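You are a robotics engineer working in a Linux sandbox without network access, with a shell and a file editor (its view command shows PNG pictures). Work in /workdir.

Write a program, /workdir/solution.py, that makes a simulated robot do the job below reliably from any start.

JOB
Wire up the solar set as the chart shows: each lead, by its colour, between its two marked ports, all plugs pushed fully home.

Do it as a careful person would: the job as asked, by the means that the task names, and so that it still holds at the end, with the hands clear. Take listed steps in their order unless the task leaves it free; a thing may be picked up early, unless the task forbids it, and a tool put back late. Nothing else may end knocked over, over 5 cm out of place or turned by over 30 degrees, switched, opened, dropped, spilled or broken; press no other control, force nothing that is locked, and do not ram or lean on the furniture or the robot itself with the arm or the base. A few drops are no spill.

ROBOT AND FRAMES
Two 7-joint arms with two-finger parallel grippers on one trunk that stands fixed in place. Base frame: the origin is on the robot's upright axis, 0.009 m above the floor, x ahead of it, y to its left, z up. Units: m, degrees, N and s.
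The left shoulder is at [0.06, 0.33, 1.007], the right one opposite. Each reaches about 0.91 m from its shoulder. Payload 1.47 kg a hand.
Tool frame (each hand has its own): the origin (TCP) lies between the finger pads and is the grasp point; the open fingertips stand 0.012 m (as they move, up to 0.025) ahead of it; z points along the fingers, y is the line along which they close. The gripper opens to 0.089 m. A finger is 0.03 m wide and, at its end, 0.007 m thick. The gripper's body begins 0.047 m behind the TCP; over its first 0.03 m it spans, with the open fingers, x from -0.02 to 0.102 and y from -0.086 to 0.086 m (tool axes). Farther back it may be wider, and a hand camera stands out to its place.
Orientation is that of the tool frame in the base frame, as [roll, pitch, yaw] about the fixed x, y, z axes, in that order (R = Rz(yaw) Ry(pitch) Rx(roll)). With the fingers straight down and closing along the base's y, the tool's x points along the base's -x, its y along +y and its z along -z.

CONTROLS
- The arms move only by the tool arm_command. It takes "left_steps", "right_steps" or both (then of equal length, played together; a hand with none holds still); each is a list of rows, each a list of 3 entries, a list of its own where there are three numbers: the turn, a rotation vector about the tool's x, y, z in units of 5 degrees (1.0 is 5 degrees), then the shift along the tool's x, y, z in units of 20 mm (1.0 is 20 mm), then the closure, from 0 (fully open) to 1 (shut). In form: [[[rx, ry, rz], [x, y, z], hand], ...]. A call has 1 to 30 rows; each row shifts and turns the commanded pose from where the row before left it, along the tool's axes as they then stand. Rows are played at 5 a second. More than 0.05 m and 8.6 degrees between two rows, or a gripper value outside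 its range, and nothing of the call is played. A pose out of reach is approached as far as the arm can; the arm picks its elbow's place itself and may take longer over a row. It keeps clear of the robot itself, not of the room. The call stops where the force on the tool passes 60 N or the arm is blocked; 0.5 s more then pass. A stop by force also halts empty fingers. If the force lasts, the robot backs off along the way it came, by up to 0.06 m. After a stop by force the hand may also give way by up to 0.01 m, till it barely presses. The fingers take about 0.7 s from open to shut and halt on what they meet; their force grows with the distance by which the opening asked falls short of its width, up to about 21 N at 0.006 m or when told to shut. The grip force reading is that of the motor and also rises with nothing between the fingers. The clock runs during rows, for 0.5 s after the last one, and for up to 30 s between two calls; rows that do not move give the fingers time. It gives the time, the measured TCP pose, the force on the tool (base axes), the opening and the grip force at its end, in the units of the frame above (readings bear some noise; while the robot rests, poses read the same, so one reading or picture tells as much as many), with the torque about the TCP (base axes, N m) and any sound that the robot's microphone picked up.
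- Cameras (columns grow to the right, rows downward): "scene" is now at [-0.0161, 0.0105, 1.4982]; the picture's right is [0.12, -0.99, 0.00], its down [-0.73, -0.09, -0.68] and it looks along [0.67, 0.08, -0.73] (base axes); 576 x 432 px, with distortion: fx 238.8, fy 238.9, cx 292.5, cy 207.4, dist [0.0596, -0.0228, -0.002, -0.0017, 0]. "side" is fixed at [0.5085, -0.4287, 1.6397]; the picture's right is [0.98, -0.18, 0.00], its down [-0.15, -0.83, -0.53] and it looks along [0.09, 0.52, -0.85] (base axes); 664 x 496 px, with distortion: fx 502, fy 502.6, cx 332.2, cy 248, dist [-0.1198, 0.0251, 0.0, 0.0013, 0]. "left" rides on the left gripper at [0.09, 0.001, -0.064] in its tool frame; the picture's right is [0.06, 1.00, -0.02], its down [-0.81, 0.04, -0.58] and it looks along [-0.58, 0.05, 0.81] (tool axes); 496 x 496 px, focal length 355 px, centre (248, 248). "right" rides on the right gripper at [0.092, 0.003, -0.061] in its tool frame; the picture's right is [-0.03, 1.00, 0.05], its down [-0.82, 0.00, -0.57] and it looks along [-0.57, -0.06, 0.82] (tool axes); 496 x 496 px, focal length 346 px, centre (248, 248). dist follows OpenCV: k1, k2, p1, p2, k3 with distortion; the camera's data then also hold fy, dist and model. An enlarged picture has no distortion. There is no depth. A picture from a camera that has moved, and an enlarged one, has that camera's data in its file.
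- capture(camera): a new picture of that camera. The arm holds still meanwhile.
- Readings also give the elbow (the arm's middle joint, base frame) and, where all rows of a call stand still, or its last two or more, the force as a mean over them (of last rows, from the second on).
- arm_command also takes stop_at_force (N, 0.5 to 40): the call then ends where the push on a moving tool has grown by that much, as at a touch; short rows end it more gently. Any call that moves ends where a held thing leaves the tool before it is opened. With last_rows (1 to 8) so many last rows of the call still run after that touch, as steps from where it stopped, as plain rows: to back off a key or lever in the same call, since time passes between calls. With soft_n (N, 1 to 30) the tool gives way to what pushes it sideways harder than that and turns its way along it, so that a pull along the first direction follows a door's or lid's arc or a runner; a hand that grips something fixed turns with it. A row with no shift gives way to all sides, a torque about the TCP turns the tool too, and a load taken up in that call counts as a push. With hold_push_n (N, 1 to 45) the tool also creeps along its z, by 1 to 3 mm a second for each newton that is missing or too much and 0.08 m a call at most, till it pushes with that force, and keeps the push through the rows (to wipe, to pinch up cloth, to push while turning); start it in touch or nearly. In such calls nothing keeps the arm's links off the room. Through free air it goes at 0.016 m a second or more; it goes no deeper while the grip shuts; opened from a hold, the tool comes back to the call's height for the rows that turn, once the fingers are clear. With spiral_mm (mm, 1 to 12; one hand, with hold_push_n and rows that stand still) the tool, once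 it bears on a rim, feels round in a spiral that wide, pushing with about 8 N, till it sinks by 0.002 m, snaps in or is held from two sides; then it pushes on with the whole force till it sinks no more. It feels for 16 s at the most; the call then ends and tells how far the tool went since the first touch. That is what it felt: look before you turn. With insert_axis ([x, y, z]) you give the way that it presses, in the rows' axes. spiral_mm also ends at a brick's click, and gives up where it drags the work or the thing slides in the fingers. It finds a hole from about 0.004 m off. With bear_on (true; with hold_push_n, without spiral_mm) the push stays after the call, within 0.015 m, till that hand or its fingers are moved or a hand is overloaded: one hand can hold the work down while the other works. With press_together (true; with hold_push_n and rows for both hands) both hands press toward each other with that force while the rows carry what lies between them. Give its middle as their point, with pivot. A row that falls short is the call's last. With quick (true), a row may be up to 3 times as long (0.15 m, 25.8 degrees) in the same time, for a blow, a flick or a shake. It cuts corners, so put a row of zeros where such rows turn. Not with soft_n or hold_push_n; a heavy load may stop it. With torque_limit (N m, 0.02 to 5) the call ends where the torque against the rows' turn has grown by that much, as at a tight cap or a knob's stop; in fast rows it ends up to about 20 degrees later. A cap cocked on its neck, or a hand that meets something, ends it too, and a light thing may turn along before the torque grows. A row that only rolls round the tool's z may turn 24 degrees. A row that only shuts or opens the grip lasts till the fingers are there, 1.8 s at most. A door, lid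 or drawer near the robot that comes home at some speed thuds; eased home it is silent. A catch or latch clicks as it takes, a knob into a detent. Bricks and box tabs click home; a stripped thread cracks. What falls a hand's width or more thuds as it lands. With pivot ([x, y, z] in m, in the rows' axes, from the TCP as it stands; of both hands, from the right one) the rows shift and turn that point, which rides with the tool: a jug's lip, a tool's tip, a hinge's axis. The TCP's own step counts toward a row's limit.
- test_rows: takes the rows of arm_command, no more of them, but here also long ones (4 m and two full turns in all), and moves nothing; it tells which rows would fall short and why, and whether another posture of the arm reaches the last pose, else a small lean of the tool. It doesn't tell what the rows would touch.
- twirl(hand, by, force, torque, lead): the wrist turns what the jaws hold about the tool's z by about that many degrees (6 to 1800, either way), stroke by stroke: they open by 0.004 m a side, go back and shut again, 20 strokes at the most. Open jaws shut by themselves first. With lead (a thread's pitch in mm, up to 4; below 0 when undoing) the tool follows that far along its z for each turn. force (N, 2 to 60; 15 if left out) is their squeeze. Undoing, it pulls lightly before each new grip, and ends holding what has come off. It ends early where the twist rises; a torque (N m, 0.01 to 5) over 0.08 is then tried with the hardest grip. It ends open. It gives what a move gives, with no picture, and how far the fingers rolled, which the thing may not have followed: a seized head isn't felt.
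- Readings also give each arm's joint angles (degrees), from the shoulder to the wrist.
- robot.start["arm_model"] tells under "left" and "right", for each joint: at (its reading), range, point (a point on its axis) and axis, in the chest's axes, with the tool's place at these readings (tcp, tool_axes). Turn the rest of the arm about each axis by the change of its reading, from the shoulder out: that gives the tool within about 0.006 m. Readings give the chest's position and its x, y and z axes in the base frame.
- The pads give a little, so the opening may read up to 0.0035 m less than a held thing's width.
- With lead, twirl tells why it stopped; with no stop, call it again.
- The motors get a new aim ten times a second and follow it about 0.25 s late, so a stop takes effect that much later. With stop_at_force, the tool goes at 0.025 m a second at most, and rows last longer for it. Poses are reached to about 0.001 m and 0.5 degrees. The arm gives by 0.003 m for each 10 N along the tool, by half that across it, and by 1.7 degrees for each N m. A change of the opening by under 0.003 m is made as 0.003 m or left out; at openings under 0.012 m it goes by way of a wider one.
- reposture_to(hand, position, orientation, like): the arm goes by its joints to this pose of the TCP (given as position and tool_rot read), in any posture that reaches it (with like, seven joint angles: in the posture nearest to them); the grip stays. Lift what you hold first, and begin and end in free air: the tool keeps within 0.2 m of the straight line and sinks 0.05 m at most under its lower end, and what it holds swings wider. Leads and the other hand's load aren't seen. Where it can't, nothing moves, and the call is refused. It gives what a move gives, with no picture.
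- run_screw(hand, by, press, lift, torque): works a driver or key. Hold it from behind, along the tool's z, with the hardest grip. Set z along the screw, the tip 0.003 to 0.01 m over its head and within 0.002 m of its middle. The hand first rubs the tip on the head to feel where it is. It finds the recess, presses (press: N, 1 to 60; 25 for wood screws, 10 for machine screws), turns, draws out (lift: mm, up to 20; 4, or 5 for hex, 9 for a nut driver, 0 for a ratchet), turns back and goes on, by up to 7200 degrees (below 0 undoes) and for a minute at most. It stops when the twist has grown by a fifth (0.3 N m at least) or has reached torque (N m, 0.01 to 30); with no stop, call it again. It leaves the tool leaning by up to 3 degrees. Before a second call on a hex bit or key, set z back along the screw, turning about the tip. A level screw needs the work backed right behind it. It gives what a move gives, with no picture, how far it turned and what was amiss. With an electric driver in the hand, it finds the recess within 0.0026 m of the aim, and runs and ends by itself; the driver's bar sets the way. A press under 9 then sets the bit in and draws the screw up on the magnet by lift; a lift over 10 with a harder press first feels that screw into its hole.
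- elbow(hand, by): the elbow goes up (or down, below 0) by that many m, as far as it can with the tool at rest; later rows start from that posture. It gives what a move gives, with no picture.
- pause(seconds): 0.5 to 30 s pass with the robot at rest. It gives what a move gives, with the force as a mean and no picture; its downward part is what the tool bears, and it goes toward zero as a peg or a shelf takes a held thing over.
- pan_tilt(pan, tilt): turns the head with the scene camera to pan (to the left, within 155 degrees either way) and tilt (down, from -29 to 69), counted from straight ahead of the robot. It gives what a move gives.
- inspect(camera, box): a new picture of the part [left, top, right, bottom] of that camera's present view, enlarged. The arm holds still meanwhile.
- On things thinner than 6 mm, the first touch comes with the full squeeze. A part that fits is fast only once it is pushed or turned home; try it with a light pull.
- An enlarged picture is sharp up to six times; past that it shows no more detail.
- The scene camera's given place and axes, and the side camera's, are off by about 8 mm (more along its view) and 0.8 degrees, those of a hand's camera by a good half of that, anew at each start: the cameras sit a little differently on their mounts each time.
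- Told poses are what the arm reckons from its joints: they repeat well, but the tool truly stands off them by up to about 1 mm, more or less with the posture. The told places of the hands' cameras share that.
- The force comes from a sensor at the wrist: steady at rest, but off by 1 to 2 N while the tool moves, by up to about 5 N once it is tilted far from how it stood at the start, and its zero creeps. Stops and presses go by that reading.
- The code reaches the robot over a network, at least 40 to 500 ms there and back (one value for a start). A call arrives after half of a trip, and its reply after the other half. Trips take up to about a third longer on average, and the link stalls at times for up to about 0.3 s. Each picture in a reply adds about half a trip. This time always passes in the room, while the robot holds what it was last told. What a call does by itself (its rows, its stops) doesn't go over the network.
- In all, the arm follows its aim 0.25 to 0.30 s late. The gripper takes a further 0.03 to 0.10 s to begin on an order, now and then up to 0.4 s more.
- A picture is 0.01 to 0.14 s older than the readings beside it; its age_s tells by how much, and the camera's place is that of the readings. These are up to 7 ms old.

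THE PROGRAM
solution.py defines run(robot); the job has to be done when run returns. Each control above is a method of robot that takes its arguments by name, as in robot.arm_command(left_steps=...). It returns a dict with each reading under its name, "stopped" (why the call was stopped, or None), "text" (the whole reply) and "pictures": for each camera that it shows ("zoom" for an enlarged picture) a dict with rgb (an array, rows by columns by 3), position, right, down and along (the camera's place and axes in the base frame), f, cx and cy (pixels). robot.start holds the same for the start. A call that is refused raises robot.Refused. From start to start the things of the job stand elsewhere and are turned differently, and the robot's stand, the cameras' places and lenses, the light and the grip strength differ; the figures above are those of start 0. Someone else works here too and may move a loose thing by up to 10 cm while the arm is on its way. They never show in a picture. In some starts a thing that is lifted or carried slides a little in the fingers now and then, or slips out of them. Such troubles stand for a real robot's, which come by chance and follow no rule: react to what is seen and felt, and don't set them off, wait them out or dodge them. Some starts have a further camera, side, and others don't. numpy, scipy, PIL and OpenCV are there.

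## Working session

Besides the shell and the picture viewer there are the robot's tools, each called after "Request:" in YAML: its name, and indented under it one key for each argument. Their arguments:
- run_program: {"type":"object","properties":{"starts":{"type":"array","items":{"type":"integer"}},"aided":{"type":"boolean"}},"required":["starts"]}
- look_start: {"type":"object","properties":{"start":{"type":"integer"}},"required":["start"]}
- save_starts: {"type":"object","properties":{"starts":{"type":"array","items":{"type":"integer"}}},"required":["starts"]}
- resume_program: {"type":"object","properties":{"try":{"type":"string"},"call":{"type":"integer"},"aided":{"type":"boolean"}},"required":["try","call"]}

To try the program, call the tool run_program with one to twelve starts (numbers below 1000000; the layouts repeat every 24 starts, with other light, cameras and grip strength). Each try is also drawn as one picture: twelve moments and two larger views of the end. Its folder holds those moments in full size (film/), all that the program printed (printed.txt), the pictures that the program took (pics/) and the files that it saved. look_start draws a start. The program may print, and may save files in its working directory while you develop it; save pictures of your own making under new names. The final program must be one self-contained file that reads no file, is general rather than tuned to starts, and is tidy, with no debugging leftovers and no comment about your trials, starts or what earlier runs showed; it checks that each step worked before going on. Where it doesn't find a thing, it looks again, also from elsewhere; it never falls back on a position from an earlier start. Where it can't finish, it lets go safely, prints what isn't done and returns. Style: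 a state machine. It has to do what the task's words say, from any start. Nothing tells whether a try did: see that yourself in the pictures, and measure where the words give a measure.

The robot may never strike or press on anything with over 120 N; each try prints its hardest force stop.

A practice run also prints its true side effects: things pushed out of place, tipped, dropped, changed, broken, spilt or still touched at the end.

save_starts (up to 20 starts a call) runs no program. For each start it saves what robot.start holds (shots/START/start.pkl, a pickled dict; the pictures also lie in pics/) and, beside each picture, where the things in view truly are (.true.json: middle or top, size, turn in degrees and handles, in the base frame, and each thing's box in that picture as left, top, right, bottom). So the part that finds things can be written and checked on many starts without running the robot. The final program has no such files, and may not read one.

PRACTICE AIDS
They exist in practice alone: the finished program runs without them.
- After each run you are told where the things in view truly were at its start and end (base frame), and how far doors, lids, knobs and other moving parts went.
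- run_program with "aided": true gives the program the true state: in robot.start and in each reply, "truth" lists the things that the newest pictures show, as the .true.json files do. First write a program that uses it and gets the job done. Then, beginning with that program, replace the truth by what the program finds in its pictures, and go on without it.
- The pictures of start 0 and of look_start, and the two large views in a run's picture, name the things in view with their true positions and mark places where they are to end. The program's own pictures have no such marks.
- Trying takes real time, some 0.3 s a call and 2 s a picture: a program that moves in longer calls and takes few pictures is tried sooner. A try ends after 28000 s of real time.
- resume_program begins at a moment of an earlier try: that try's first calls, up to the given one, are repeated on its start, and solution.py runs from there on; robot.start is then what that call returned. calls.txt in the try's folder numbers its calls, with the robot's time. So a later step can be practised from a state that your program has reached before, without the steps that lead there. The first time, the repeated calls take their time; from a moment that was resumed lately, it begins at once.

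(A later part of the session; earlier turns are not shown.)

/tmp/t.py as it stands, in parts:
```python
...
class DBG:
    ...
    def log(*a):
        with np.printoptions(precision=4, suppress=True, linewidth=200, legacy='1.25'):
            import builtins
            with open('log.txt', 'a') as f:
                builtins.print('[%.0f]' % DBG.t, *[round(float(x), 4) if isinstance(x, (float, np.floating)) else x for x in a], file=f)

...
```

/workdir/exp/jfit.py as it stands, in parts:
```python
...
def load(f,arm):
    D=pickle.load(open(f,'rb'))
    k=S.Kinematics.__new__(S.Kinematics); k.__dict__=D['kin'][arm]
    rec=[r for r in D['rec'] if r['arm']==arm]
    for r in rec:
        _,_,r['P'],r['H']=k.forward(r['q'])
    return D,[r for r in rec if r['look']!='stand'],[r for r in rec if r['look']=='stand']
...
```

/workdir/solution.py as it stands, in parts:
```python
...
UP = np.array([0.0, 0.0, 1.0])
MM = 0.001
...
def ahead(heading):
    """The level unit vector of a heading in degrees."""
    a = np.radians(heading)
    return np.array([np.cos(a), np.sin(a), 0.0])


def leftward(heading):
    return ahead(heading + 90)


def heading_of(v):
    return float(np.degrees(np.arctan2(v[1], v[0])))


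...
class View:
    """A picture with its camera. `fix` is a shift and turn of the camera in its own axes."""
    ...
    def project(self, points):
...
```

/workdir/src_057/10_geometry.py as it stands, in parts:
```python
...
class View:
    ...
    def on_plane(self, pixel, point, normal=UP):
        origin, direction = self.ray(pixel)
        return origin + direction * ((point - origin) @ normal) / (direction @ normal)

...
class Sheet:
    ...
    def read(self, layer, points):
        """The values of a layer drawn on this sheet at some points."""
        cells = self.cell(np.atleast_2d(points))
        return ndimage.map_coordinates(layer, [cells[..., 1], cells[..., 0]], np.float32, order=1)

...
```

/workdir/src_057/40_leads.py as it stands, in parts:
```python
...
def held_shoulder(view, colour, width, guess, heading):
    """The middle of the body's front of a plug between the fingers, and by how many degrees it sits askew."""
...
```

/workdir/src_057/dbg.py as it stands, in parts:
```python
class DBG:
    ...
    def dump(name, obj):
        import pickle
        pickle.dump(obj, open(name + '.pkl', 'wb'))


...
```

View /tmp/m.png

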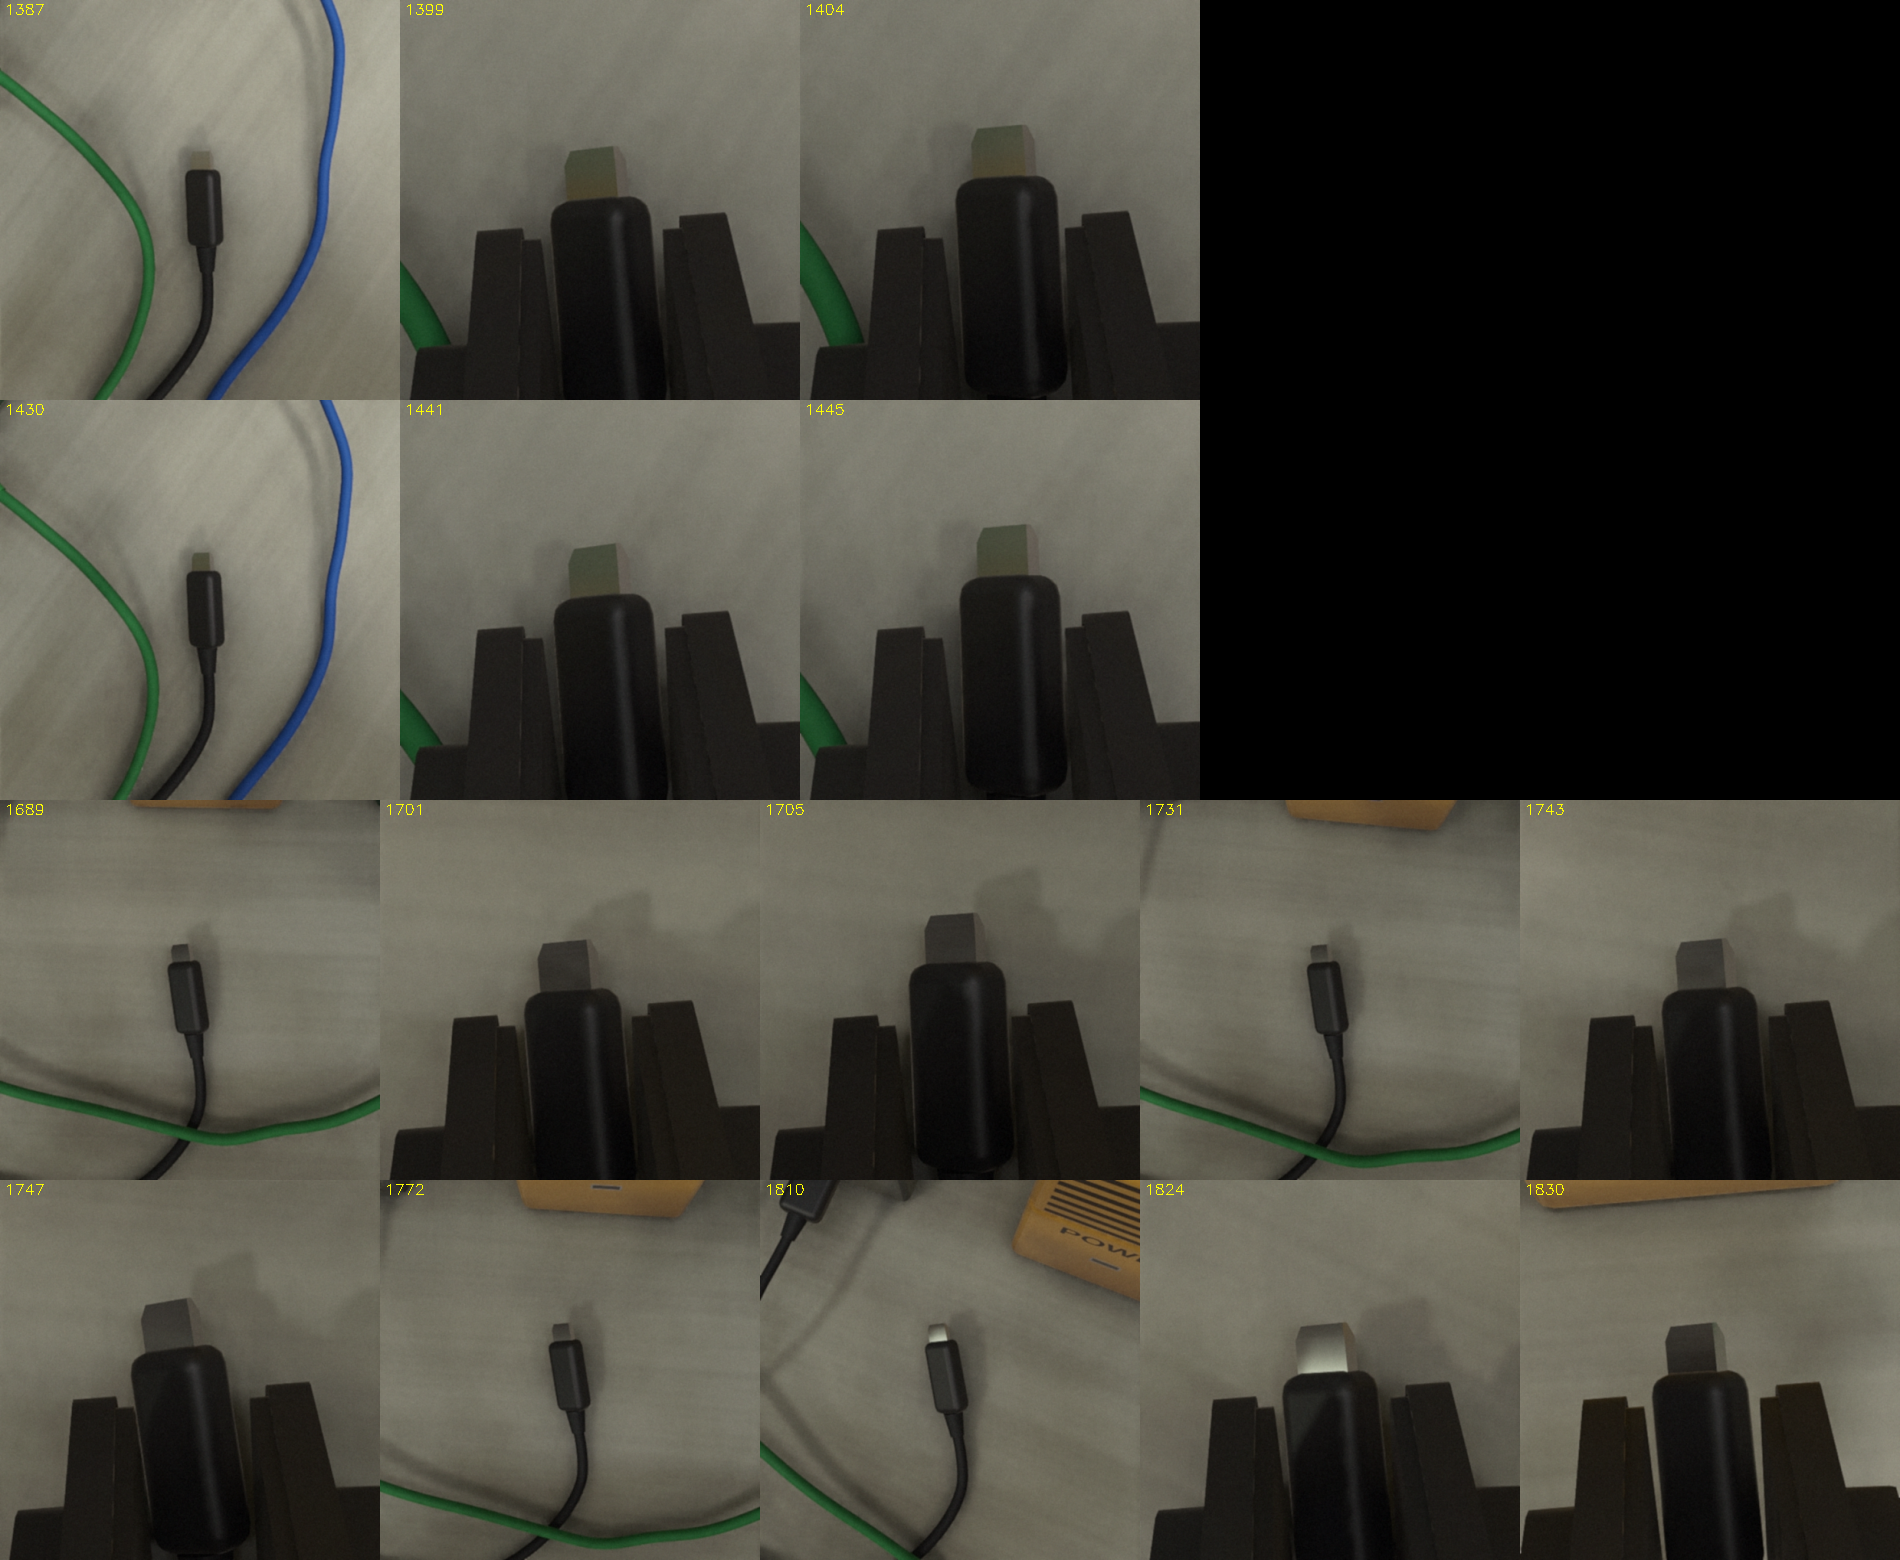

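```bash
cd /workdir && grep -n "def held_shoulder" -A48 src/40_leads.py; grep -n "PLUG_SIZES\b.*=\|SHOULDER_LEAD =\|^HEEL\|^TOE\|^TILT\|HEEL_GAP =" src/*.py; grep -n "def push" -A32 src/20_robot.py; cat exp/hand.py; cat exp/held2.py | head -40; grep -n "class View" -A25 src/*.py | head -50
```

```text
78:def held_shoulder(view, colour, width, guess, heading):
79-    """The middle of the body's front of a plug between the fingers, and by how many degrees it sits askew."""
80-    sheet = Sheet(guess + UP * 2 * MM, ahead(heading), leftward(heading), 30 * MM, 32 * MM, 0.15 * MM)
81-    light = np.log(cv2.GaussianBlur(sheet.draw([view])[0], (0, 0), 2) + 5)
82-    if colour == 'black':
83-        ink = -light.mean(-1)
84-    else:
85-        ink = light @ np.cos(np.radians(np.mean(HUES[colour]) - np.array([0, 120, 240])))
86-    fall = -np.array(np.gradient(ink)[::-1])
87-    fall /= np.sqrt(np.hypot(*fall) + 1e-3)
88-    corner, flat = 2.2 * MM, width / 2 - 2.2 * MM
89-    outline = [(0, left) for left in np.linspace(-flat, flat, 9)]
90-    outline += [(side * angle, side * flat) for side in (1, -1) for angle in (20, 40, 60, 80)]
91-    fits = []
92-    for skew in range(-24, 25, 2):
93-        score = 0
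94-        for angle, left in outline:
95-            outward = ahead(skew + angle)[:2]
96-            offset = (leftward(skew) * left - ahead(skew) * corner)[:2] + outward * corner
97-            score = score + np.roll(np.tensordot(outward, fall, 1), -np.int32(np.round(offset / sheet.step)), (1, 0))
98-        fits.append((*peaks(score, 9, -np.inf, 1)[0], skew))
99-    _, col, row, skew = max(fits)
100-    return at_height(sheet.point(col, row), guess[2]), skew
101-
102-
103-class TopView:
104-    """The table redrawn from above at the height of the plugs' middles, with the leads marked."""
105-
106-    def __init__(self, sheet, views, bare, sought):
107-        self.sheet, self.eye = sheet, views[0].origin
108-        image, seen = sheet.draw(views)
109-        self.image = cv2.GaussianBlur(image, (0, 0), 0.7)
110-        self.visible = seen & bare
111-        layers = lead_layers(self.image, self.ground(), sheet.step, sought == 'black')
112-        self.layers = {colour: layer * self.visible for colour, layer in layers.items()}
113-        self.hanging = np.zeros(sheet.shape, np.float32)     # where a cord is known to be off the table
114-        self.loops = np.zeros(sheet.shape, np.float32)       # numbers the insides of the short leads that are done
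115-
116-    def ground(self):
117-        """The colour that each pixel would have without the leads."""
118-        usual = np.median(self.image[self.visible] if self.visible.any() else self.image[0], 0)
119-        skip = max(int(3 * MM / self.sheet.step), 1)
120-        coarse = np.where(self.visible[..., None], self.image, usual)[::skip, ::skip]
121-        coarse = cv2.copyMakeBorder(np.uint8(coarse), 12, 12, 12, 12, cv2.BORDER_REFLECT)
122-        return cv2.resize(cv2.medianBlur(coarse, 23)[12:-12, 12:-12].astype(np.float32), self.sheet.shape[::-1])
123-
124-    def smear(self, point, direction, height):
125-        """How much wider a thing of this height looks in that direction, seen at a slant."""
126-        sight = point - self.eye
src/20_robot.py:7:HEEL = np.array([-0.015, 0.0, 0.025])   # lower corner of the nearly shut pads, in tool axes
src/20_robot.py:8:TOE = np.array([0.015, 0.0, 0.025])     # their corner on the camera's side
src/40_leads.py:11:PLUG_SIZES = {'round': (12.5 * MM, 11.5 * MM, 8.7 * MM), 'usb_a': (16.3 * MM, 9.0 * MM, 8.5 * MM),
src/50_bench.py:5:TILT = 45.0                 # of the fingers, when a plug is held for plugging in
src/60_grips.py:5:SHOULDER_LEAD = 24.5 * MM   # of a held plug's body ahead of the heel, so that the toe stays off the face
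src/60_grips.py:6:HEEL_GAP = 0.5 * MM         # between the heel and the table while the fingers shut
250:    def push(self, direction, enough):
251-        """Presses in a direction, step by step, until well past a snap or `enough(force, gain)`, and eases off again.
252-
253-        The arm also gives way sideways under the push; each step makes up for that, so that the force stays straight
254-        and a plug can find its socket. Gives the place that the tool got to."""
255-        unloaded, slack, axes = self.force, self.aim - self.position, self.axes
256-        start = last = self.position
257-        sideways, step = np.eye(3) - np.outer(direction, direction), 2 * MM
258-        self.heard.clear()
259-        going, steps_past_snap = self.move(self.aim + direction * 4.5 * MM, stride=1.5 * MM), 0
260-        for _ in range(22):
261-            load, give, snapped = unloaded - self.force, self.aim - self.position - slack, self.heard_snap()
262-            force = load @ direction
263-            DBG.step(self, direction, unloaded, give)  # DBG
264-            if not going or enough(force, (self.position - last) @ direction):
265-                break
266-            last = self.position
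267-            relief = -SIDEWAYS_GIVE * sideways @ load
268-            forecast = (sideways @ give + relief) * step / max(give @ direction, 2.5 * MM)
269-            drift = sideways @ (self.position - start)
270-            going = self.move(self.aim + direction * step + (relief + 0.8 * forecast) * (force > 2) - 0.4 * drift,
271-                              self.aim_axes @ self.axes.T @ axes, stride=1.6 * MM)
272-            steps_past_snap += snapped
273-            if steps_past_snap == 2:
274-                break
275-        reached = self.position
276-        DBG.log('push', self.force - unloaded, self.heard)  # DBG
277-        self.move(reached + direction * 0.5 * MM, axes, stride=3 * MM)
278-        return reached
279-
280-    def set_opening(self, width):
281-        self.closure = float(np.clip(1 - width / FULL_OPENING, 0, 1))
282-        self.move(self.aim)
# usage: python3 exp/hand.py RUN t0 t1 cols width : the hands' pictures between two times
import sys,glob,json,cv2,numpy as np
r,a,b=sys.argv[1],float(sys.argv[2]),float(sys.argv[3])
T=[float(l.split()[1]) for l in open(f'/workdir/runs/{r}/calls.txt') if l.split()[3] in('inspect','capture')]
P=sorted((f for f in glob.glob(f'/workdir/runs/{r}/pics/*.png') if '/000_' not in f),key=lambda f:int(f.split('/')[-1].split('_')[0]))
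cols=int(sys.argv[4]); w=int(sys.argv[5])
ims=[]
for t,p in zip(T,P):
    if a<=t<=b and json.load(open(p[:-4]+'.json'))['position'][2]<1.35:
        im=cv2.resize(cv2.imread(p),(w,w),interpolation=cv2.INTER_AREA)
        cv2.putText(im,'%.0f'%t,(4,14),0,0.5,(0,255,255),1); ims.append(im)
while len(ims)%cols: ims.append(ims[0]*0)
cv2.imwrite('/tmp/m.png',np.vstack([np.hstack(ims[i:i+cols]) for i in range(0,len(ims),cols)]))
import sys,pickle; sys.path.insert(0,'/workdir')
from solution import *; from dev import load
D=[e for e in pickle.load(open('/tmp/held.pkl','rb')) if e['carried']]
tiles=[];out={}
for e in D:
    v=View(load(e['file']),e['fix']); R=e['R']; h=heading_of(R[:,2])
    sh=e['p']+R@HEEL+ahead(h)*SHOULDER_LEAD+UP*(PLUG_SIZES[e['kind']][1]/2-0.0005)
    col='black'
    if e['kind']=='round':
        c=v.rgb[tuple(np.int32(v.project(sh-ahead(h)*0.008)[::-1]))].astype(np.float32)
        hue=hue_and_saturation(c[None,None],np.ones(3)*255)[0][0,0]; col=next((k for k,(a,b) in HUES.items() if (hue-a)%360<b-a),'red')
    q,k=held_shoulder(v,col,e['width'],sh,h); s=(q-sh)@leftward(h); e['al']=(q-sh)@ahead(h)*1000; sh=q-leftward(h)*s
    out.setdefault((e['run'],e['arm'][0]),[]).append('%s%.1f%s'%(e['kind'][-1].replace('d',''),s*1000,('/%d'%k if k else '')+('!' if e['res']=='-' else '')+('(%.0f)'%e['al'] if abs(e['al'])>2.5 else '')))
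    S=Sheet(sh,-leftward(h),-ahead(h),0.024,0.022,0.0002); im=np.uint8(S.draw([v])[0]).copy()
    c=int(round(S.cell(sh+leftward(h)*s)[0])); cv2.line(im,(c,0),(c,110),(255,0,255),1)
    cv2.putText(im,e['run']+e['res'],(0,12),0,0.45,(255,255,0))
    if not (e['run']=='39' and e['res']=='-' and e['width']<0.0125): tiles.append(im)
for k in sorted(out): print(k,' '.join(out[k]))
tiles+=[tiles[0]*0]*(-len(tiles)%14)
cv2.imwrite('/tmp/m.png',np.vstack([np.hstack(tiles[i:i+14]) for i in range(0,len(tiles),14)])[...,::-1])
src/10_geometry.py:81:class View:
src/10_geometry.py-82-    """A picture with its camera. `fix` is a shift and turn of the camera in its own axes."""
src/10_geometry.py-83-
src/10_geometry.py-84-    def __init__(self, picture, fix=None):
src/10_geometry.py-85-        self.rgb = np.asarray(picture['rgb'])
src/10_geometry.py-86-        self.told_origin = np.asarray(picture['position'], float)
src/10_geometry.py-87-        told = np.array([picture['right'], picture['down'], picture['along']], float).T
src/10_geometry.py-88-        self.told_axes = Rotation.from_matrix(told).as_matrix()
src/10_geometry.py-89-        self.focal = np.array([picture['f'], picture.get('fy', picture['f'])], float)
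src/10_geometry.py-90-        self.centre = np.array([picture['cx'], picture['cy']], float) - 0.5
src/10_geometry.py-91-        self.dist = np.asarray(picture['dist'], float) if picture.get('dist') is not None else None
src/10_geometry.py-92-        self.size = np.array(self.rgb.shape[1::-1])
src/10_geometry.py-93-        self.correct(np.zeros(6) if fix is None else fix)
src/10_geometry.py-94-
src/10_geometry.py-95-    def correct(self, fix):
src/10_geometry.py-96-        self.origin = self.told_origin + self.told_axes @ fix[:3]
src/10_geometry.py-97-        self.axes = self.told_axes @ Rotation.from_rotvec(fix[3:]).as_matrix()
src/10_geometry.py-98-        return self
src/10_geometry.py-99-
src/10_geometry.py-100-    def project(self, points):
src/10_geometry.py-101-        c = (np.asarray(points, float) - self.origin) @ self.axes
src/10_geometry.py-102-        depth = np.maximum(c[..., 2], 1e-4)
src/10_geometry.py-103-        x, y = c[..., 0] / depth, c[..., 1] / depth
src/10_geometry.py-104-        if self.dist is not None:
src/10_geometry.py-105-            k1, k2, p1, p2, k3 = self.dist
src/10_geometry.py-106-            r = np.minimum(x * x + y * y, 3.0)
```

```bash
cd /workdir && cat > exp/held3.py <<'E'
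import sys,glob,json; sys.path.insert(0,'/workdir')
from solution import *; from dev import load
r=sys.argv[1]
T=[float(l.split()[1]) for l in open(f'/workdir/runs/{r}/calls.txt') if l.split()[3] in('inspect','capture')]
P=sorted((f for f in glob.glob(f'/workdir/runs/{r}/pics/*.png') if '/000_' not in f),key=lambda f:int(f.split('/')[-1].split('_')[0]))
tiles=[]
for a in sys.argv[2:]:
    t,z,w=map(float,a.split(':'))
    i=int(np.argmin(np.abs(np.array(T)-t))); v=View(load(P[i]))
    al=v.axes[:,2]; g=v.origin+al*(z-v.origin[2])/al[2]
    h=heading_of(-v.axes[:,1])+3
    q,k=held_shoulder(v,'black',w*MM,g,h)
    print(t,al.round(2),round(v.origin[2]-z,4),((q-g)@ahead(h)*1000).round(1),((q-g)@leftward(h)*1000).round(1),k, v.origin.round(4), round(h,1))
    im=v.rgb.copy(); cv2.circle(im,tuple(np.int32(v.project(q+UP*2*MM))),4,(255,0,255),-1); tiles.append(cv2.resize(im,(300,300)))
cv2.imwrite('/tmp/m.png',np.hstack(tiles)[...,::-1])
E
python3 exp/held3.py 059_start154 426.4:0.7505:12 435.8:0.806:12 455:0.786:12 1399.3:0.752:13.4 1403.7:0.752:13.4 1701:0.752:13.4 1705.3:0.752:13.4 1823.9:0.752:13 1830.2:0.806:13 2>&1 | tail -12; sed -n 11,13p src/40_leads.py
```

```text
426.4 [ 0.07 -0.24 -0.97] 0.1285 -12.3 -5.1 6 [ 0.6201 -0.3605  0.879 ] -86.4
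435.8 [ 0.25  0.02 -0.97] 0.1248 -12.0 -3.8 4 [ 0.6383 -0.2506  0.9308] -6.7
455.0 [ 0.25  0.02 -0.97] 0.1302 -9.0 -10.8 0 [ 0.681  -0.2536  0.9162] -6.0
1399.3 [ 0.17 -0.18 -0.97] 0.1271 -10.5 -8.6 2 [ 0.5728 -0.3498  0.8791] -59.4
1403.7 [ 0.17 -0.18 -0.97] 0.1269 -14.4 -8.3 -4 [ 0.5715 -0.3471  0.8789] -57.6
1701.0 [ 0.24  0.07 -0.97] 0.1272 -11.3 -2.9 4 [ 0.6166 -0.2451  0.8792] 3.2
1705.3 [ 0.24  0.08 -0.97] 0.1273 -14.0 -8.3 -6 [ 0.6131 -0.2444  0.8793] 5.5
1823.9 [ 0.2   0.15 -0.97] 0.1272 -11.0 -8.4 0 [ 0.6393 -0.217   0.8792] 25.6
1830.2 [ 0.25  0.03 -0.97] 0.1245 -11.3 -2.4 8 [ 0.6369 -0.2509  0.9305] -6.4
PLUG_SIZES = {'round': (12.5 * MM, 11.5 * MM, 8.7 * MM), 'usb_a': (16.3 * MM, 9.0 * MM, 8.5 * MM),
              'usb_c': (13.2 * MM, 9.0 * MM, 6.5 * MM)}
```

View /tmp/m.png

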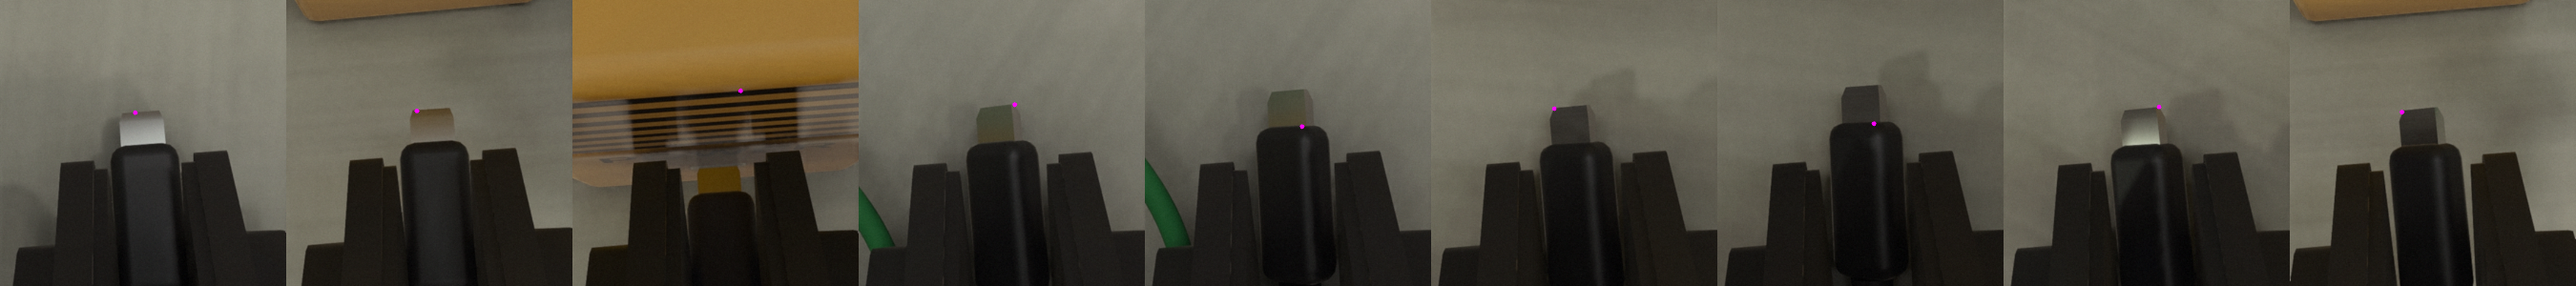

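```bash
cd /workdir && python3 - <<'E'
s=open('exp/held3.py').read()
s=s.replace("g=v.origin+al*(z-v.origin[2])/al[2]","g=v.on_plane(v.size/2-0.5,np.array([0,0,z]),UP)").replace("(300,300)","(210,210)")
open('exp/held3.py','w').write(s)
E
python3 exp/held3.py 059_start154 426.4:0.7505:13 435.8:0.803:13 455:0.788:13 1399.3:0.7505:14.4 1403.7:0.7505:14.4 1701:0.7505:14.4 1705.3:0.7505:14.4 1823.9:0.7505:13 1830.2:0.803:13 2>&1 | tail -12
```

```text
426.4 [ 0.07 -0.24 -0.97] 0.1285 -0.7 0.9 0 [ 0.6201 -0.3605  0.879 ] -86.4
435.8 [ 0.25  0.02 -0.97] 0.1278 -0.3 0.3 0 [ 0.6383 -0.2506  0.9308] -6.7
455.0 [ 0.25  0.02 -0.97] 0.1282 8.3 -7.8 0 [ 0.681  -0.2536  0.9162] -6.0
1399.3 [ 0.17 -0.18 -0.97] 0.1286 -3.0 15.6 -6 [ 0.5728 -0.3498  0.8791] -59.4
1403.7 [ 0.17 -0.18 -0.97] 0.1284 -2.7 15.3 -6 [ 0.5715 -0.3471  0.8789] -57.6
1701.0 [ 0.24  0.07 -0.97] 0.1287 -2.7 15.3 -6 [ 0.6166 -0.2451  0.8792] 3.2
1705.3 [ 0.24  0.08 -0.97] 0.1288 -2.7 15.6 -4 [ 0.6131 -0.2444  0.8793] 5.5
1823.9 [ 0.2   0.15 -0.97] 0.1287 -0.7 -0.6 0 [ 0.6393 -0.217   0.8792] 25.6
1830.2 [ 0.25  0.03 -0.97] 0.1275 -3.3 14.2 -12 [ 0.6369 -0.2509  0.9305] -6.4
```

View /tmp/m.png

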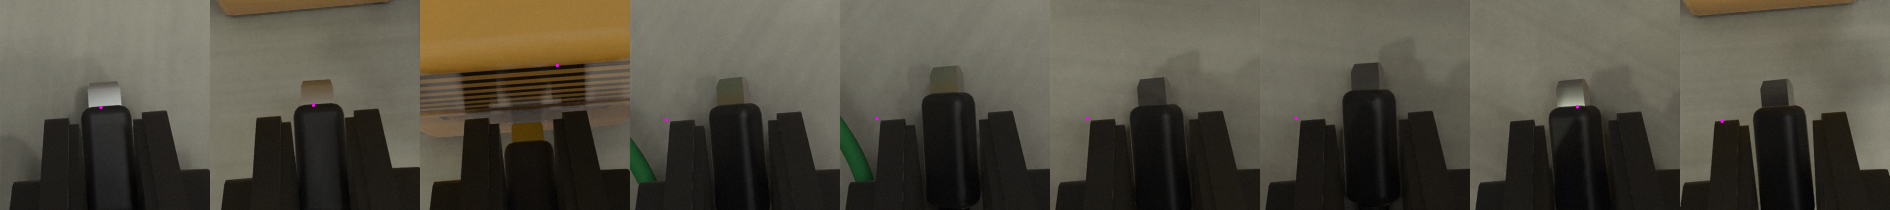

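```bash
cd /workdir && cat > exp/heldset.py <<'E'
import sys,glob,json,re,pickle,os; sys.path.insert(0,'/workdir')
from solution import *; from dev import load
D=[]
for lg in sorted(glob.glob('/workdir/runs/0[3-9]*/log.txt')):
    d=os.path.dirname(lg); r=d.split('/')[-1]
    C=[l.split() for l in open(d+'/calls.txt')]
    T=[float(l[1]) for l in C if l[3] in('inspect','capture')]
    P=sorted((f for f in glob.glob(d+'/pics/*.png') if '/000_' not in f),key=lambda f:int(f.split('/')[-1].split('_')[0]))
    if len(T)!=len(P) or not T: continue
    T=np.array(T); port=None; state=None; L=open(lg).read().splitlines(); table=None; pushed=None
    for n,l in enumerate(L):
        m=re.match(r'\[(\d+)\] (.*)',l)
        if not m: continue
        t,s=int(m[1]),m[2]
        if s.startswith('>> '):
            state=s.split()[1]; pushed=None
            if state=='take_plug': port=s.split("'")[1]
        if s.startswith('touch'): table=float(s.split()[2])
        if s.startswith('pushed'): pushed=float(s.split()[1]); tp=t
        if s.startswith('hold ') and len(s.split())==5:
            a,w,side,k=map(float,s.split()[1:])
            cand=np.where(np.abs(T-t)<0.9)[0]
            if not len(cand): continue
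            i=cand[0]
            gap=next((x for x in L[n:n+6] if '] gap' in x),'')
            D.append(dict(run=r,t=t,file=P[i],port=port,state=state,a=a,w=w,side=side,k=k,pushed=pushed if pushed is not None and t-tp<2 else None,gap=gap))
pickle.dump(D,open('/workdir/exp/heldset.pkl','wb'))
print(len(D))
E
python3 exp/heldset.py 2>&1 | tail -3; python3 - <<'E'
import pickle,numpy as np
D=pickle.load(open('/workdir/exp/heldset.pkl','rb'))
print('odd:')
for e in D:
    if (abs(e['side'])>2.5 or abs(e['k'])>4) and e['pushed'] is None: print(e['run'],e['t'],e['port'],e['state'],e['a'],e['w'],e['side'],e['k'])
print('after push:')
for e in D:
    if e['pushed'] is not None: print(e['run'],e['t'],e['port'],'left %.1f'%e['pushed'],e['a'],e['w'],round(e['side'],1),e['k'],e['gap'][-28:])
E
```

```text
2431
odd:
031_start44 507 HOUSE BATTERY USB take_plug 0.45 0.0172 2.8157 2.0
031_start44 516 HOUSE BATTERY USB carry_plug 0.3 0.0172 2.6651 2.0
031_start44 1376 HOUSE BATTERY FAN take_plug -1.5 0.0128 1.9152 6.0
031_start60 1437 CHARGE CONTROLLER SOLAR take_plug 8.25 0.0133 2.9529 8.0
032_start51 1059 CHARGE CONTROLLER SOLAR take_plug 1.65 0.0128 -2.55 0.0
032_start51 1066 CHARGE CONTROLLER SOLAR carry_plug -0.15 0.0128 -2.6999 0.0
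032_start64 1565 WEATHER RADIO POWER take_plug -2.7 0.014 -12.9 0.0
035_start52 902 CABIN FAN POWER take_plug 8.7 0.0132 -3.2524 -8.0
035_start64 597 WEATHER RADIO POWER push_plug 7.65 0.0136 -14.8406 0.0
035_start64 670 WEATHER RADIO POWER take_plug -2.4 0.0136 -14.7867 0.0
035_start64 688 WEATHER RADIO POWER take_plug -2.4 0.0136 -14.7864 0.0
035_start64 693 WEATHER RADIO POWER take_plug -2.25 0.014 -14.7865 0.0
035_start64 699 WEATHER RADIO POWER take_plug -2.7 0.014 -14.7872 0.0
035_start64 940 WEATHER RADIO POWER carry_plug -2.85 0.014 -14.7323 0.0
035_start64 958 WEATHER RADIO POWER push_plug 1.5 0.0136 -7.9823 -20.0
035_start64 1000 WEATHER RADIO POWER take_plug -2.55 0.014 -14.8819 0.0
035_start64 1005 WEATHER RADIO POWER take_plug -2.85 0.014 -14.8823 0.0
035_start64 1047 WEATHER RADIO POWER take_plug -3.0 0.014 -14.8182 0.0
035_start64 1052 WEATHER RADIO POWER take_plug -3.0 0.014 -14.9681 0.0
035_start64 1058 WEATHER RADIO POWER take_plug -2.85 0.014 -14.9677 0.0
037_start68 195 HOUSE BATTERY USB take_plug -0.15 0.0183 1.8 10.0
037_start68 200 HOUSE BATTERY USB take_plug -0.15 0.0183 1.8 10.0
037_start68 204 HOUSE BATTERY USB take_plug 0.9 0.018 2.25 10.0
037_start68 782 HOUSE BATTERY USB take_plug -0.6 0.0183 2.065 10.0
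037_start68 787 HOUSE BATTERY USB take_plug 0.75 0.018 2.5137 10.0
037_start68 792 HOUSE BATTERY USB take_plug -0.15 0.0183 1.7645 10.0
037_start68 827 HOUSE BATTERY USB take_plug -1.05 0.0183 5.5163 10.0
037_start68 832 HOUSE BATTERY USB take_plug 0.9 0.0183 3.864 12.0
037_start68 836 HOUSE BATTERY USB take_plug -0.3 0.0183 5.6649 10.0
037_start68 886 HOUSE BATTERY USB take_plug -0.9 0.0183 5.2036 10.0
037_start68 890 HOUSE BATTERY USB take_plug 0.9 0.0183 3.7095 10.0
037_start68 896 HOUSE BATTERY USB take_plug -0.3 0.0183 5.6558 10.0
037_start68 932 HOUSE BATTERY USB take_plug -0.3 0.0183 2.25 10.0
037_start68 937 HOUSE BATTERY USB take_plug -0.75 0.0183 4.8 12.0
037_start68 942 HOUSE BATTERY USB take_plug 0.6 0.018 2.4 10.0
037_start68 1180 HOUSE BATTERY USB take_plug -1.2 0.0183 4.7664 12.0
037_start68 1185 HOUSE BATTERY USB take_plug 2.7 0.018 3.5611 12.0
037_start68 1223 HOUSE BATTERY USB take_plug -0.45 0.0183 5.4 10.0
037_start68 1227 HOUSE BATTERY USB take_plug 0.45 0.0183 3.45 10.0
037_start68 1232 HOUSE BATTERY USB take_plug 0.45 0.0183 3.45 10.0
037_start68 1269 HOUSE BATTERY USB take_plug -0.15 0.0183 1.95 10.0
037_start68 1274 HOUSE BATTERY USB take_plug 0.0 0.018 1.8 10.0
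037_start68 1279 HOUSE BATTERY USB take_plug 0.3 0.018 2.1 10.0
037_start68 1314 HOUSE BATTERY USB take_plug -0.6 0.0183 5.1 10.0
037_start68 1319 HOUSE BATTERY USB take_plug 0.6 0.018 3.45 10.0
037_start68 1324 HOUSE BATTERY USB take_plug 0.15 0.0183 3.15 10.0
037_start68 1809 HOUSE BATTERY USB take_plug -0.9 0.0183 4.2811 10.0
037_start68 1814 HOUSE BATTERY USB take_plug -0.45 0.0183 2.3308 10.0
037_start68 1818 HOUSE BATTERY USB take_plug -0.75 0.0183 4.8815 10.0
037_start68 1922 HOUSE BATTERY USB take_plug -0.3 0.0183 1.985 10.0
037_start68 1927 HOUSE BATTERY USB take_plug -0.75 0.0183 4.6844 10.0
037_start68 1932 HOUSE BATTERY USB take_plug 0.9 0.018 2.25 10.0
037_start69 763 CHARGE CONTROLLER BATTERY take_plug 6.15 0.0128 -5.25 -12.0
037_start75 126 HOUSE BATTERY USB take_plug 1.2 0.0183 5.2479 12.0
037_start75 131 HOUSE BATTERY USB take_plug 1.35 0.018 3.7109 8.0
037_start75 1271 HOUSE BATTERY FAN take_plug -9.3 0.0128 -0.6254 10.0
037_start75 1277 HOUSE BATTERY FAN take_plug -2.25 0.0128 -0.3336 8.0
037_start75 1282 HOUSE BATTERY FAN take_plug -0.0 0.0125 -0.9 8.0
043_start73 1264 CHARGE CONTROLLER SOLAR take_plug 0.6 0.0123 0.187 6.0
043_start79 239 WEATHER RADIO POWER carry_plug -0.15 0.0119 -2.5133 0.0
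043_start79 496 CAMP LANTERN POWER take_plug -0.0 0.0122 -2.8128 -2.0
043_start79 504 CAMP LANTERN POWER carry_plug -0.3 0.0122 -2.8148 -2.0
043_start79 555 CABIN FAN POWER take_plug 0.0 0.0122 -3.15 -2.0
043_start79 567 CABIN FAN POWER carry_plug -0.3 0.0122 -3.0002 -2.0
043_start79 1087 SOLAR PANEL OUT carry_plug -0.3 0.0173 -2.96 -2.0
043_start79 1099 SOLAR PANEL OUT push_plug -0.45 0.0173 -3.11 -6.0
043_start92 817 CHARGE CONTROLLER BATTERY take_plug 7.95 0.0137 2.0516 6.0
043_start92 1553 HOUSE BATTERY FAN take_plug -5.7 0.0133 -0.5032 -24.0
043_start92 1559 HOUSE BATTERY FAN take_plug -7.35 0.0151 -0.4211 -6.0
043_start92 1602 HOUSE BATTERY FAN take_plug -9.15 0.013 -0.1745 6.0
043_start92 1607 HOUSE BATTERY FAN take_plug -3.9 0.0133 -0.75 -8.0
043_start92 1624 HOUSE BATTERY FAN carry_plug 8.55 0.013 2.9826 8.0
045_start84 705 CHARGE CONTROLLER SOLAR take_plug 3.9 0.0127 -1.3128 -22.0
046_start99 701 HOUSE BATTERY USB take_plug 0.15 0.0184 5.85 12.0
046_start99 707 HOUSE BATTERY USB take_plug 0.45 0.0184 6.0008 12.0
046_start99 713 HOUSE BATTERY USB take_plug 0.9 0.0184 6.0364 12.0
046_start99 718 HOUSE BATTERY USB take_plug 0.75 0.0184 5.7364 12.0
046_start99 763 HOUSE BATTERY USB take_plug 0.15 0.019 8.3652 16.0
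046_start99 769 HOUSE BATTERY USB take_plug 0.3 0.019 8.3649 16.0
046_start99 774 HOUSE BATTERY USB take_plug 0.3 0.019 8.3649 16.0
046_start99 780 HOUSE BATTERY USB take_plug -0.15 0.019 7.9152 16.0
047_start101 1441 WEATHER RADIO POWER take_plug 3.0 0.0139 4.0118 4.0
047_start101 1447 WEATHER RADIO POWER take_plug -1.35 0.0139 2.6983 0.0
047_start112 1264 CHARGE CONTROLLER BATTERY take_plug 0.45 0.0173 -0.3395 18.0
047_start112 1271 CHARGE CONTROLLER BATTERY take_plug 1.65 0.0173 -1.758 8.0
047_start112 1477 CHARGE CONTROLLER BATTERY take_plug 1.65 0.0167 0.9265 -8.0
047_start82 639 WEATHER RADIO POWER take_plug -0.6 0.0132 -4.8351 -10.0
047_start82 2056 HOUSE BATTERY FAN take_plug 0.6 0.0121 3.0 -24.0
047_start82 2062 HOUSE BATTERY FAN take_plug -5.25 0.0143 2.8193 -18.0
047_start82 2073 HOUSE BATTERY FAN take_plug 0.75 0.0143 4.8 0.0
047_start97 1136 CHARGE CONTROLLER SOLAR take_plug -0.9 0.0126 0.75 8.0
047_start97 1141 CHARGE CONTROLLER SOLAR take_plug -1.95 0.0126 0.8658 22.0
052_start106 933 WEATHER RADIO POWER take_plug -0.75 0.0144 -9.3805 -22.0
052_start106 939 WEATHER RADIO POWER take_plug -0.3 0.014 -9.2298 -22.0
052_start106 944 WEATHER RADIO POWER take_plug 0.3 0.0137 -9.3771 -22.0
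052_start106 949 WEATHER RADIO POWER take_plug -0.15 0.014 -9.529 -22.0
052_start106 1472 WEATHER RADIO POWER take_plug -2.25 0.012 -0.6368 -24.0
052_start82 663 WEATHER RADIO POWER take_plug 0.6 0.0128 -3.3 -8.0
052_start82 668 WEATHER RADIO POWER take_plug -1.5 0.0128 -2.25 -6.0
052_start82 678 WEATHER RADIO POWER take_plug -1.5 0.0128 -1.95 -6.0
052_start82 845 WEATHER RADIO POWER take_plug 0.45 0.0128 -3.3355 -8.0
052_start82 850 WEATHER RADIO POWER take_plug -0.6 0.0141 -9.3351 -20.0
052_start82 854 WEATHER RADIO POWER take_plug -0.75 0.0136 -10.119 -24.0
052_start82 858 WEATHER RADIO POWER take_plug 1.2 0.0136 -6.3353 -18.0
055_start127 1107 HOUSE BATTERY FAN take_plug 1.8 0.0125 -1.1215 -20.0
055_start127 1113 HOUSE BATTERY FAN take_plug -6.6 0.0125 -0.1232 -24.0
055_start127 1120 HOUSE BATTERY FAN take_plug -7.95 0.0125 -0.7233 -6.0
055_start127 1138 HOUSE BATTERY FAN carry_plug 5.4 0.0127 1.6703 6.0
055_start128 1077 CHARGE CONTROLLER BATTERY take_plug 10.05 0.0128 2.6683 4.0
after push:
031_start49 815 CAMP LANTERN POWER left -2.7 -11.85 0.0125 0.3 0.0 
031_start49 1048 CAMP LANTERN POWER left -3.2 -11.85 0.0125 0.5 0.0 
031_start49 1426 CABIN FAN POWER left -3.8 -13.05 0.0125 -0.0 0.0 
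035_start64 592 WEATHER RADIO POWER left -4.0 -10.95 0.0136 0.3 0.0 
035_start64 626 WEATHER RADIO POWER left -0.9 12.9 0.0136 -7.5 0.0 WER False 144.0 6.4965 False
035_start76 647 CHARGE CONTROLLER BATTERY left -3.2 -6.75 0.0128 -0.6 -2.0 TERY True 144.0 3.6258 False
037_start54 687 HOUSE BATTERY FAN left 4.1 -0.45 0.013 0.6 0.0  FAN True 144.0 3.9941 False
037_start62 1321 HOUSE BATTERY FAN left 3.1 -0.15 0.0127 -1.4 0.0  FAN True 144.0 3.4322 False
037_start68 285 CHARGE CONTROLLER SOLAR left 2.9 -0.3 0.0133 -0.0 0.0 SOLAR True 144.0 2.873 False
043_start74 1233 CHARGE CONTROLLER BATTERY left 0.8 0.0 0.0115 0.1 0.0 TERY True 142.0 0.7987 False
043_start88 1057 CHARGE CONTROLLER SOLAR left 3.3 -0.15 0.0129 -0.4 2.0 OLAR True 144.0 2.8631 False
043_start92 317 CHARGE CONTROLLER SOLAR left 3.0 -0.3 0.013 -0.9 0.0  SOLAR True 144.0 3.28 False
043_start92 878 CHARGE CONTROLLER BATTERY left 2.5 -0.45 0.0133 -0.3 0.0 TERY True 144.0 4.7056 False
046_start93 682 CHARGE CONTROLLER BATTERY left -4.5 -6.3 0.0112 -0.8 0.0 TTERY True 144.0 5.478 False
047_start112 1331 CHARGE CONTROLLER BATTERY left 4.0 -0.0 0.0127 -0.4 0.0 TERY True 144.0 3.5849 False
047_start116 950 CHARGE CONTROLLER SOLAR left 2.3 -0.9 0.0129 -0.7 -2.0 OLAR True 144.0 3.1071 False
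047_start116 1138 CHARGE CONTROLLER SOLAR left 0.9 -2.85 0.0129 -0.2 2.0 OLAR True 144.0 3.7954 False
047_start97 1207 CHARGE CONTROLLER SOLAR left -3.2 -6.9 0.0126 -0.4 -2.0 OLAR True 144.0 3.3944 False
055_start128 1188 CHARGE CONTROLLER BATTERY left 2.9 0.15 0.0128 0.6 0.0 TERY True 144.0 3.3925 False
```

```bash
cd /workdir; grep -n "def step" -A12 src/dbg.py; grep -n "def begin" -A6 src/dbg.py; ls runs/035_start64 | grep -v jpg | head; sh seg.sh 035_start64 570 630 200 | grep -v choose; echo; sh seg.sh 031_start49 795 816 200 | grep -v choose
```

```text
33:    def step(arm, d, f0, give):
34-        if DBG.p0 is None: DBG.p0 = arm.position
35-        o = (arm.position - DBG.p0) * 1000
36-        with open('steps.txt', 'a') as f:
37-            f.write(' %.1f/%.0fN(%.1f,%.1f|%.0f,%.0f)%s' % (DBG.gap(arm.position) * 1000, (f0 - arm.force) @ d, o @ np.cross(UP, d), o[2], (f0 - arm.force) @ np.cross(UP, d), (f0 - arm.force)[2], '*' * arm.heard_snap()))
38-        with open('give.txt', 'a') as f:
39-            f.write(' '.join('%.5f' % v for v in (arm.name == 'left', *d, *(f0 - arm.force), *give, *arm.position, *arm.angles)) + '\n')
40-
41-    @staticmethod
42-    def wrist(gap, arm):
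43-        if gap < 0.06: DBG.log('WRIST', gap, np.degrees(arm.angles).round())
44-
45-    @staticmethod
26:    def begin(port, gap, p0=None):
27-        DBG.gap = gap
28-        DBG.p0 = p0
29-        with open('steps.txt', 'a') as f:
30-            f.write('\n[%.0f] %s %s:' % (DBG.t, port.device.split()[1][:3] + port.label[:3], port.kind[-1]))
31-
32-    @staticmethod
calls.txt
film
film.png
give.txt
log.txt
pics
ports.pkl
printed.txt
snap_0126.pkl
snap_0169.pkl
[571] hold -0.45 0.0136 0.15 0
[571] >> line_up 
[571] aside usb_c 0.04 -0.64 0.15
[589] push [-25.4   5.1  -2.3] []
[591] pushed -4.018 []
[592] hold -10.95 0.0136 0.2866 0
[597] hold 7.65 0.0136 -14.8406 0
[624] MSG right ['stopped in row 2 (right hand): the arm was blocked (hand on something outside); the commanded pose is now the measured one'] [ 0.6424 -0.2529  0.8008] [-2.9 -0.9 -0.1] 0.0136
[624] STOP {} [ 0.6424 -0.2529  0.8008] [-2.9 -0.9 -0.1] stopped in row 2 (right hand): the arm was blocked (hand on something 
[624] push [-2.8 -0.5  0.7] []
[625] pushed -0.9173 []
[626] hold 12.9 0.0136 -7.4747 0

[796] hold 0.15 0.0125 -0.1487 0
[812] push [-44.5  -0.5  16.6] []
[814] pushed -2.7357 []
[815] hold -11.85 0.0125 0.2724 0
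```

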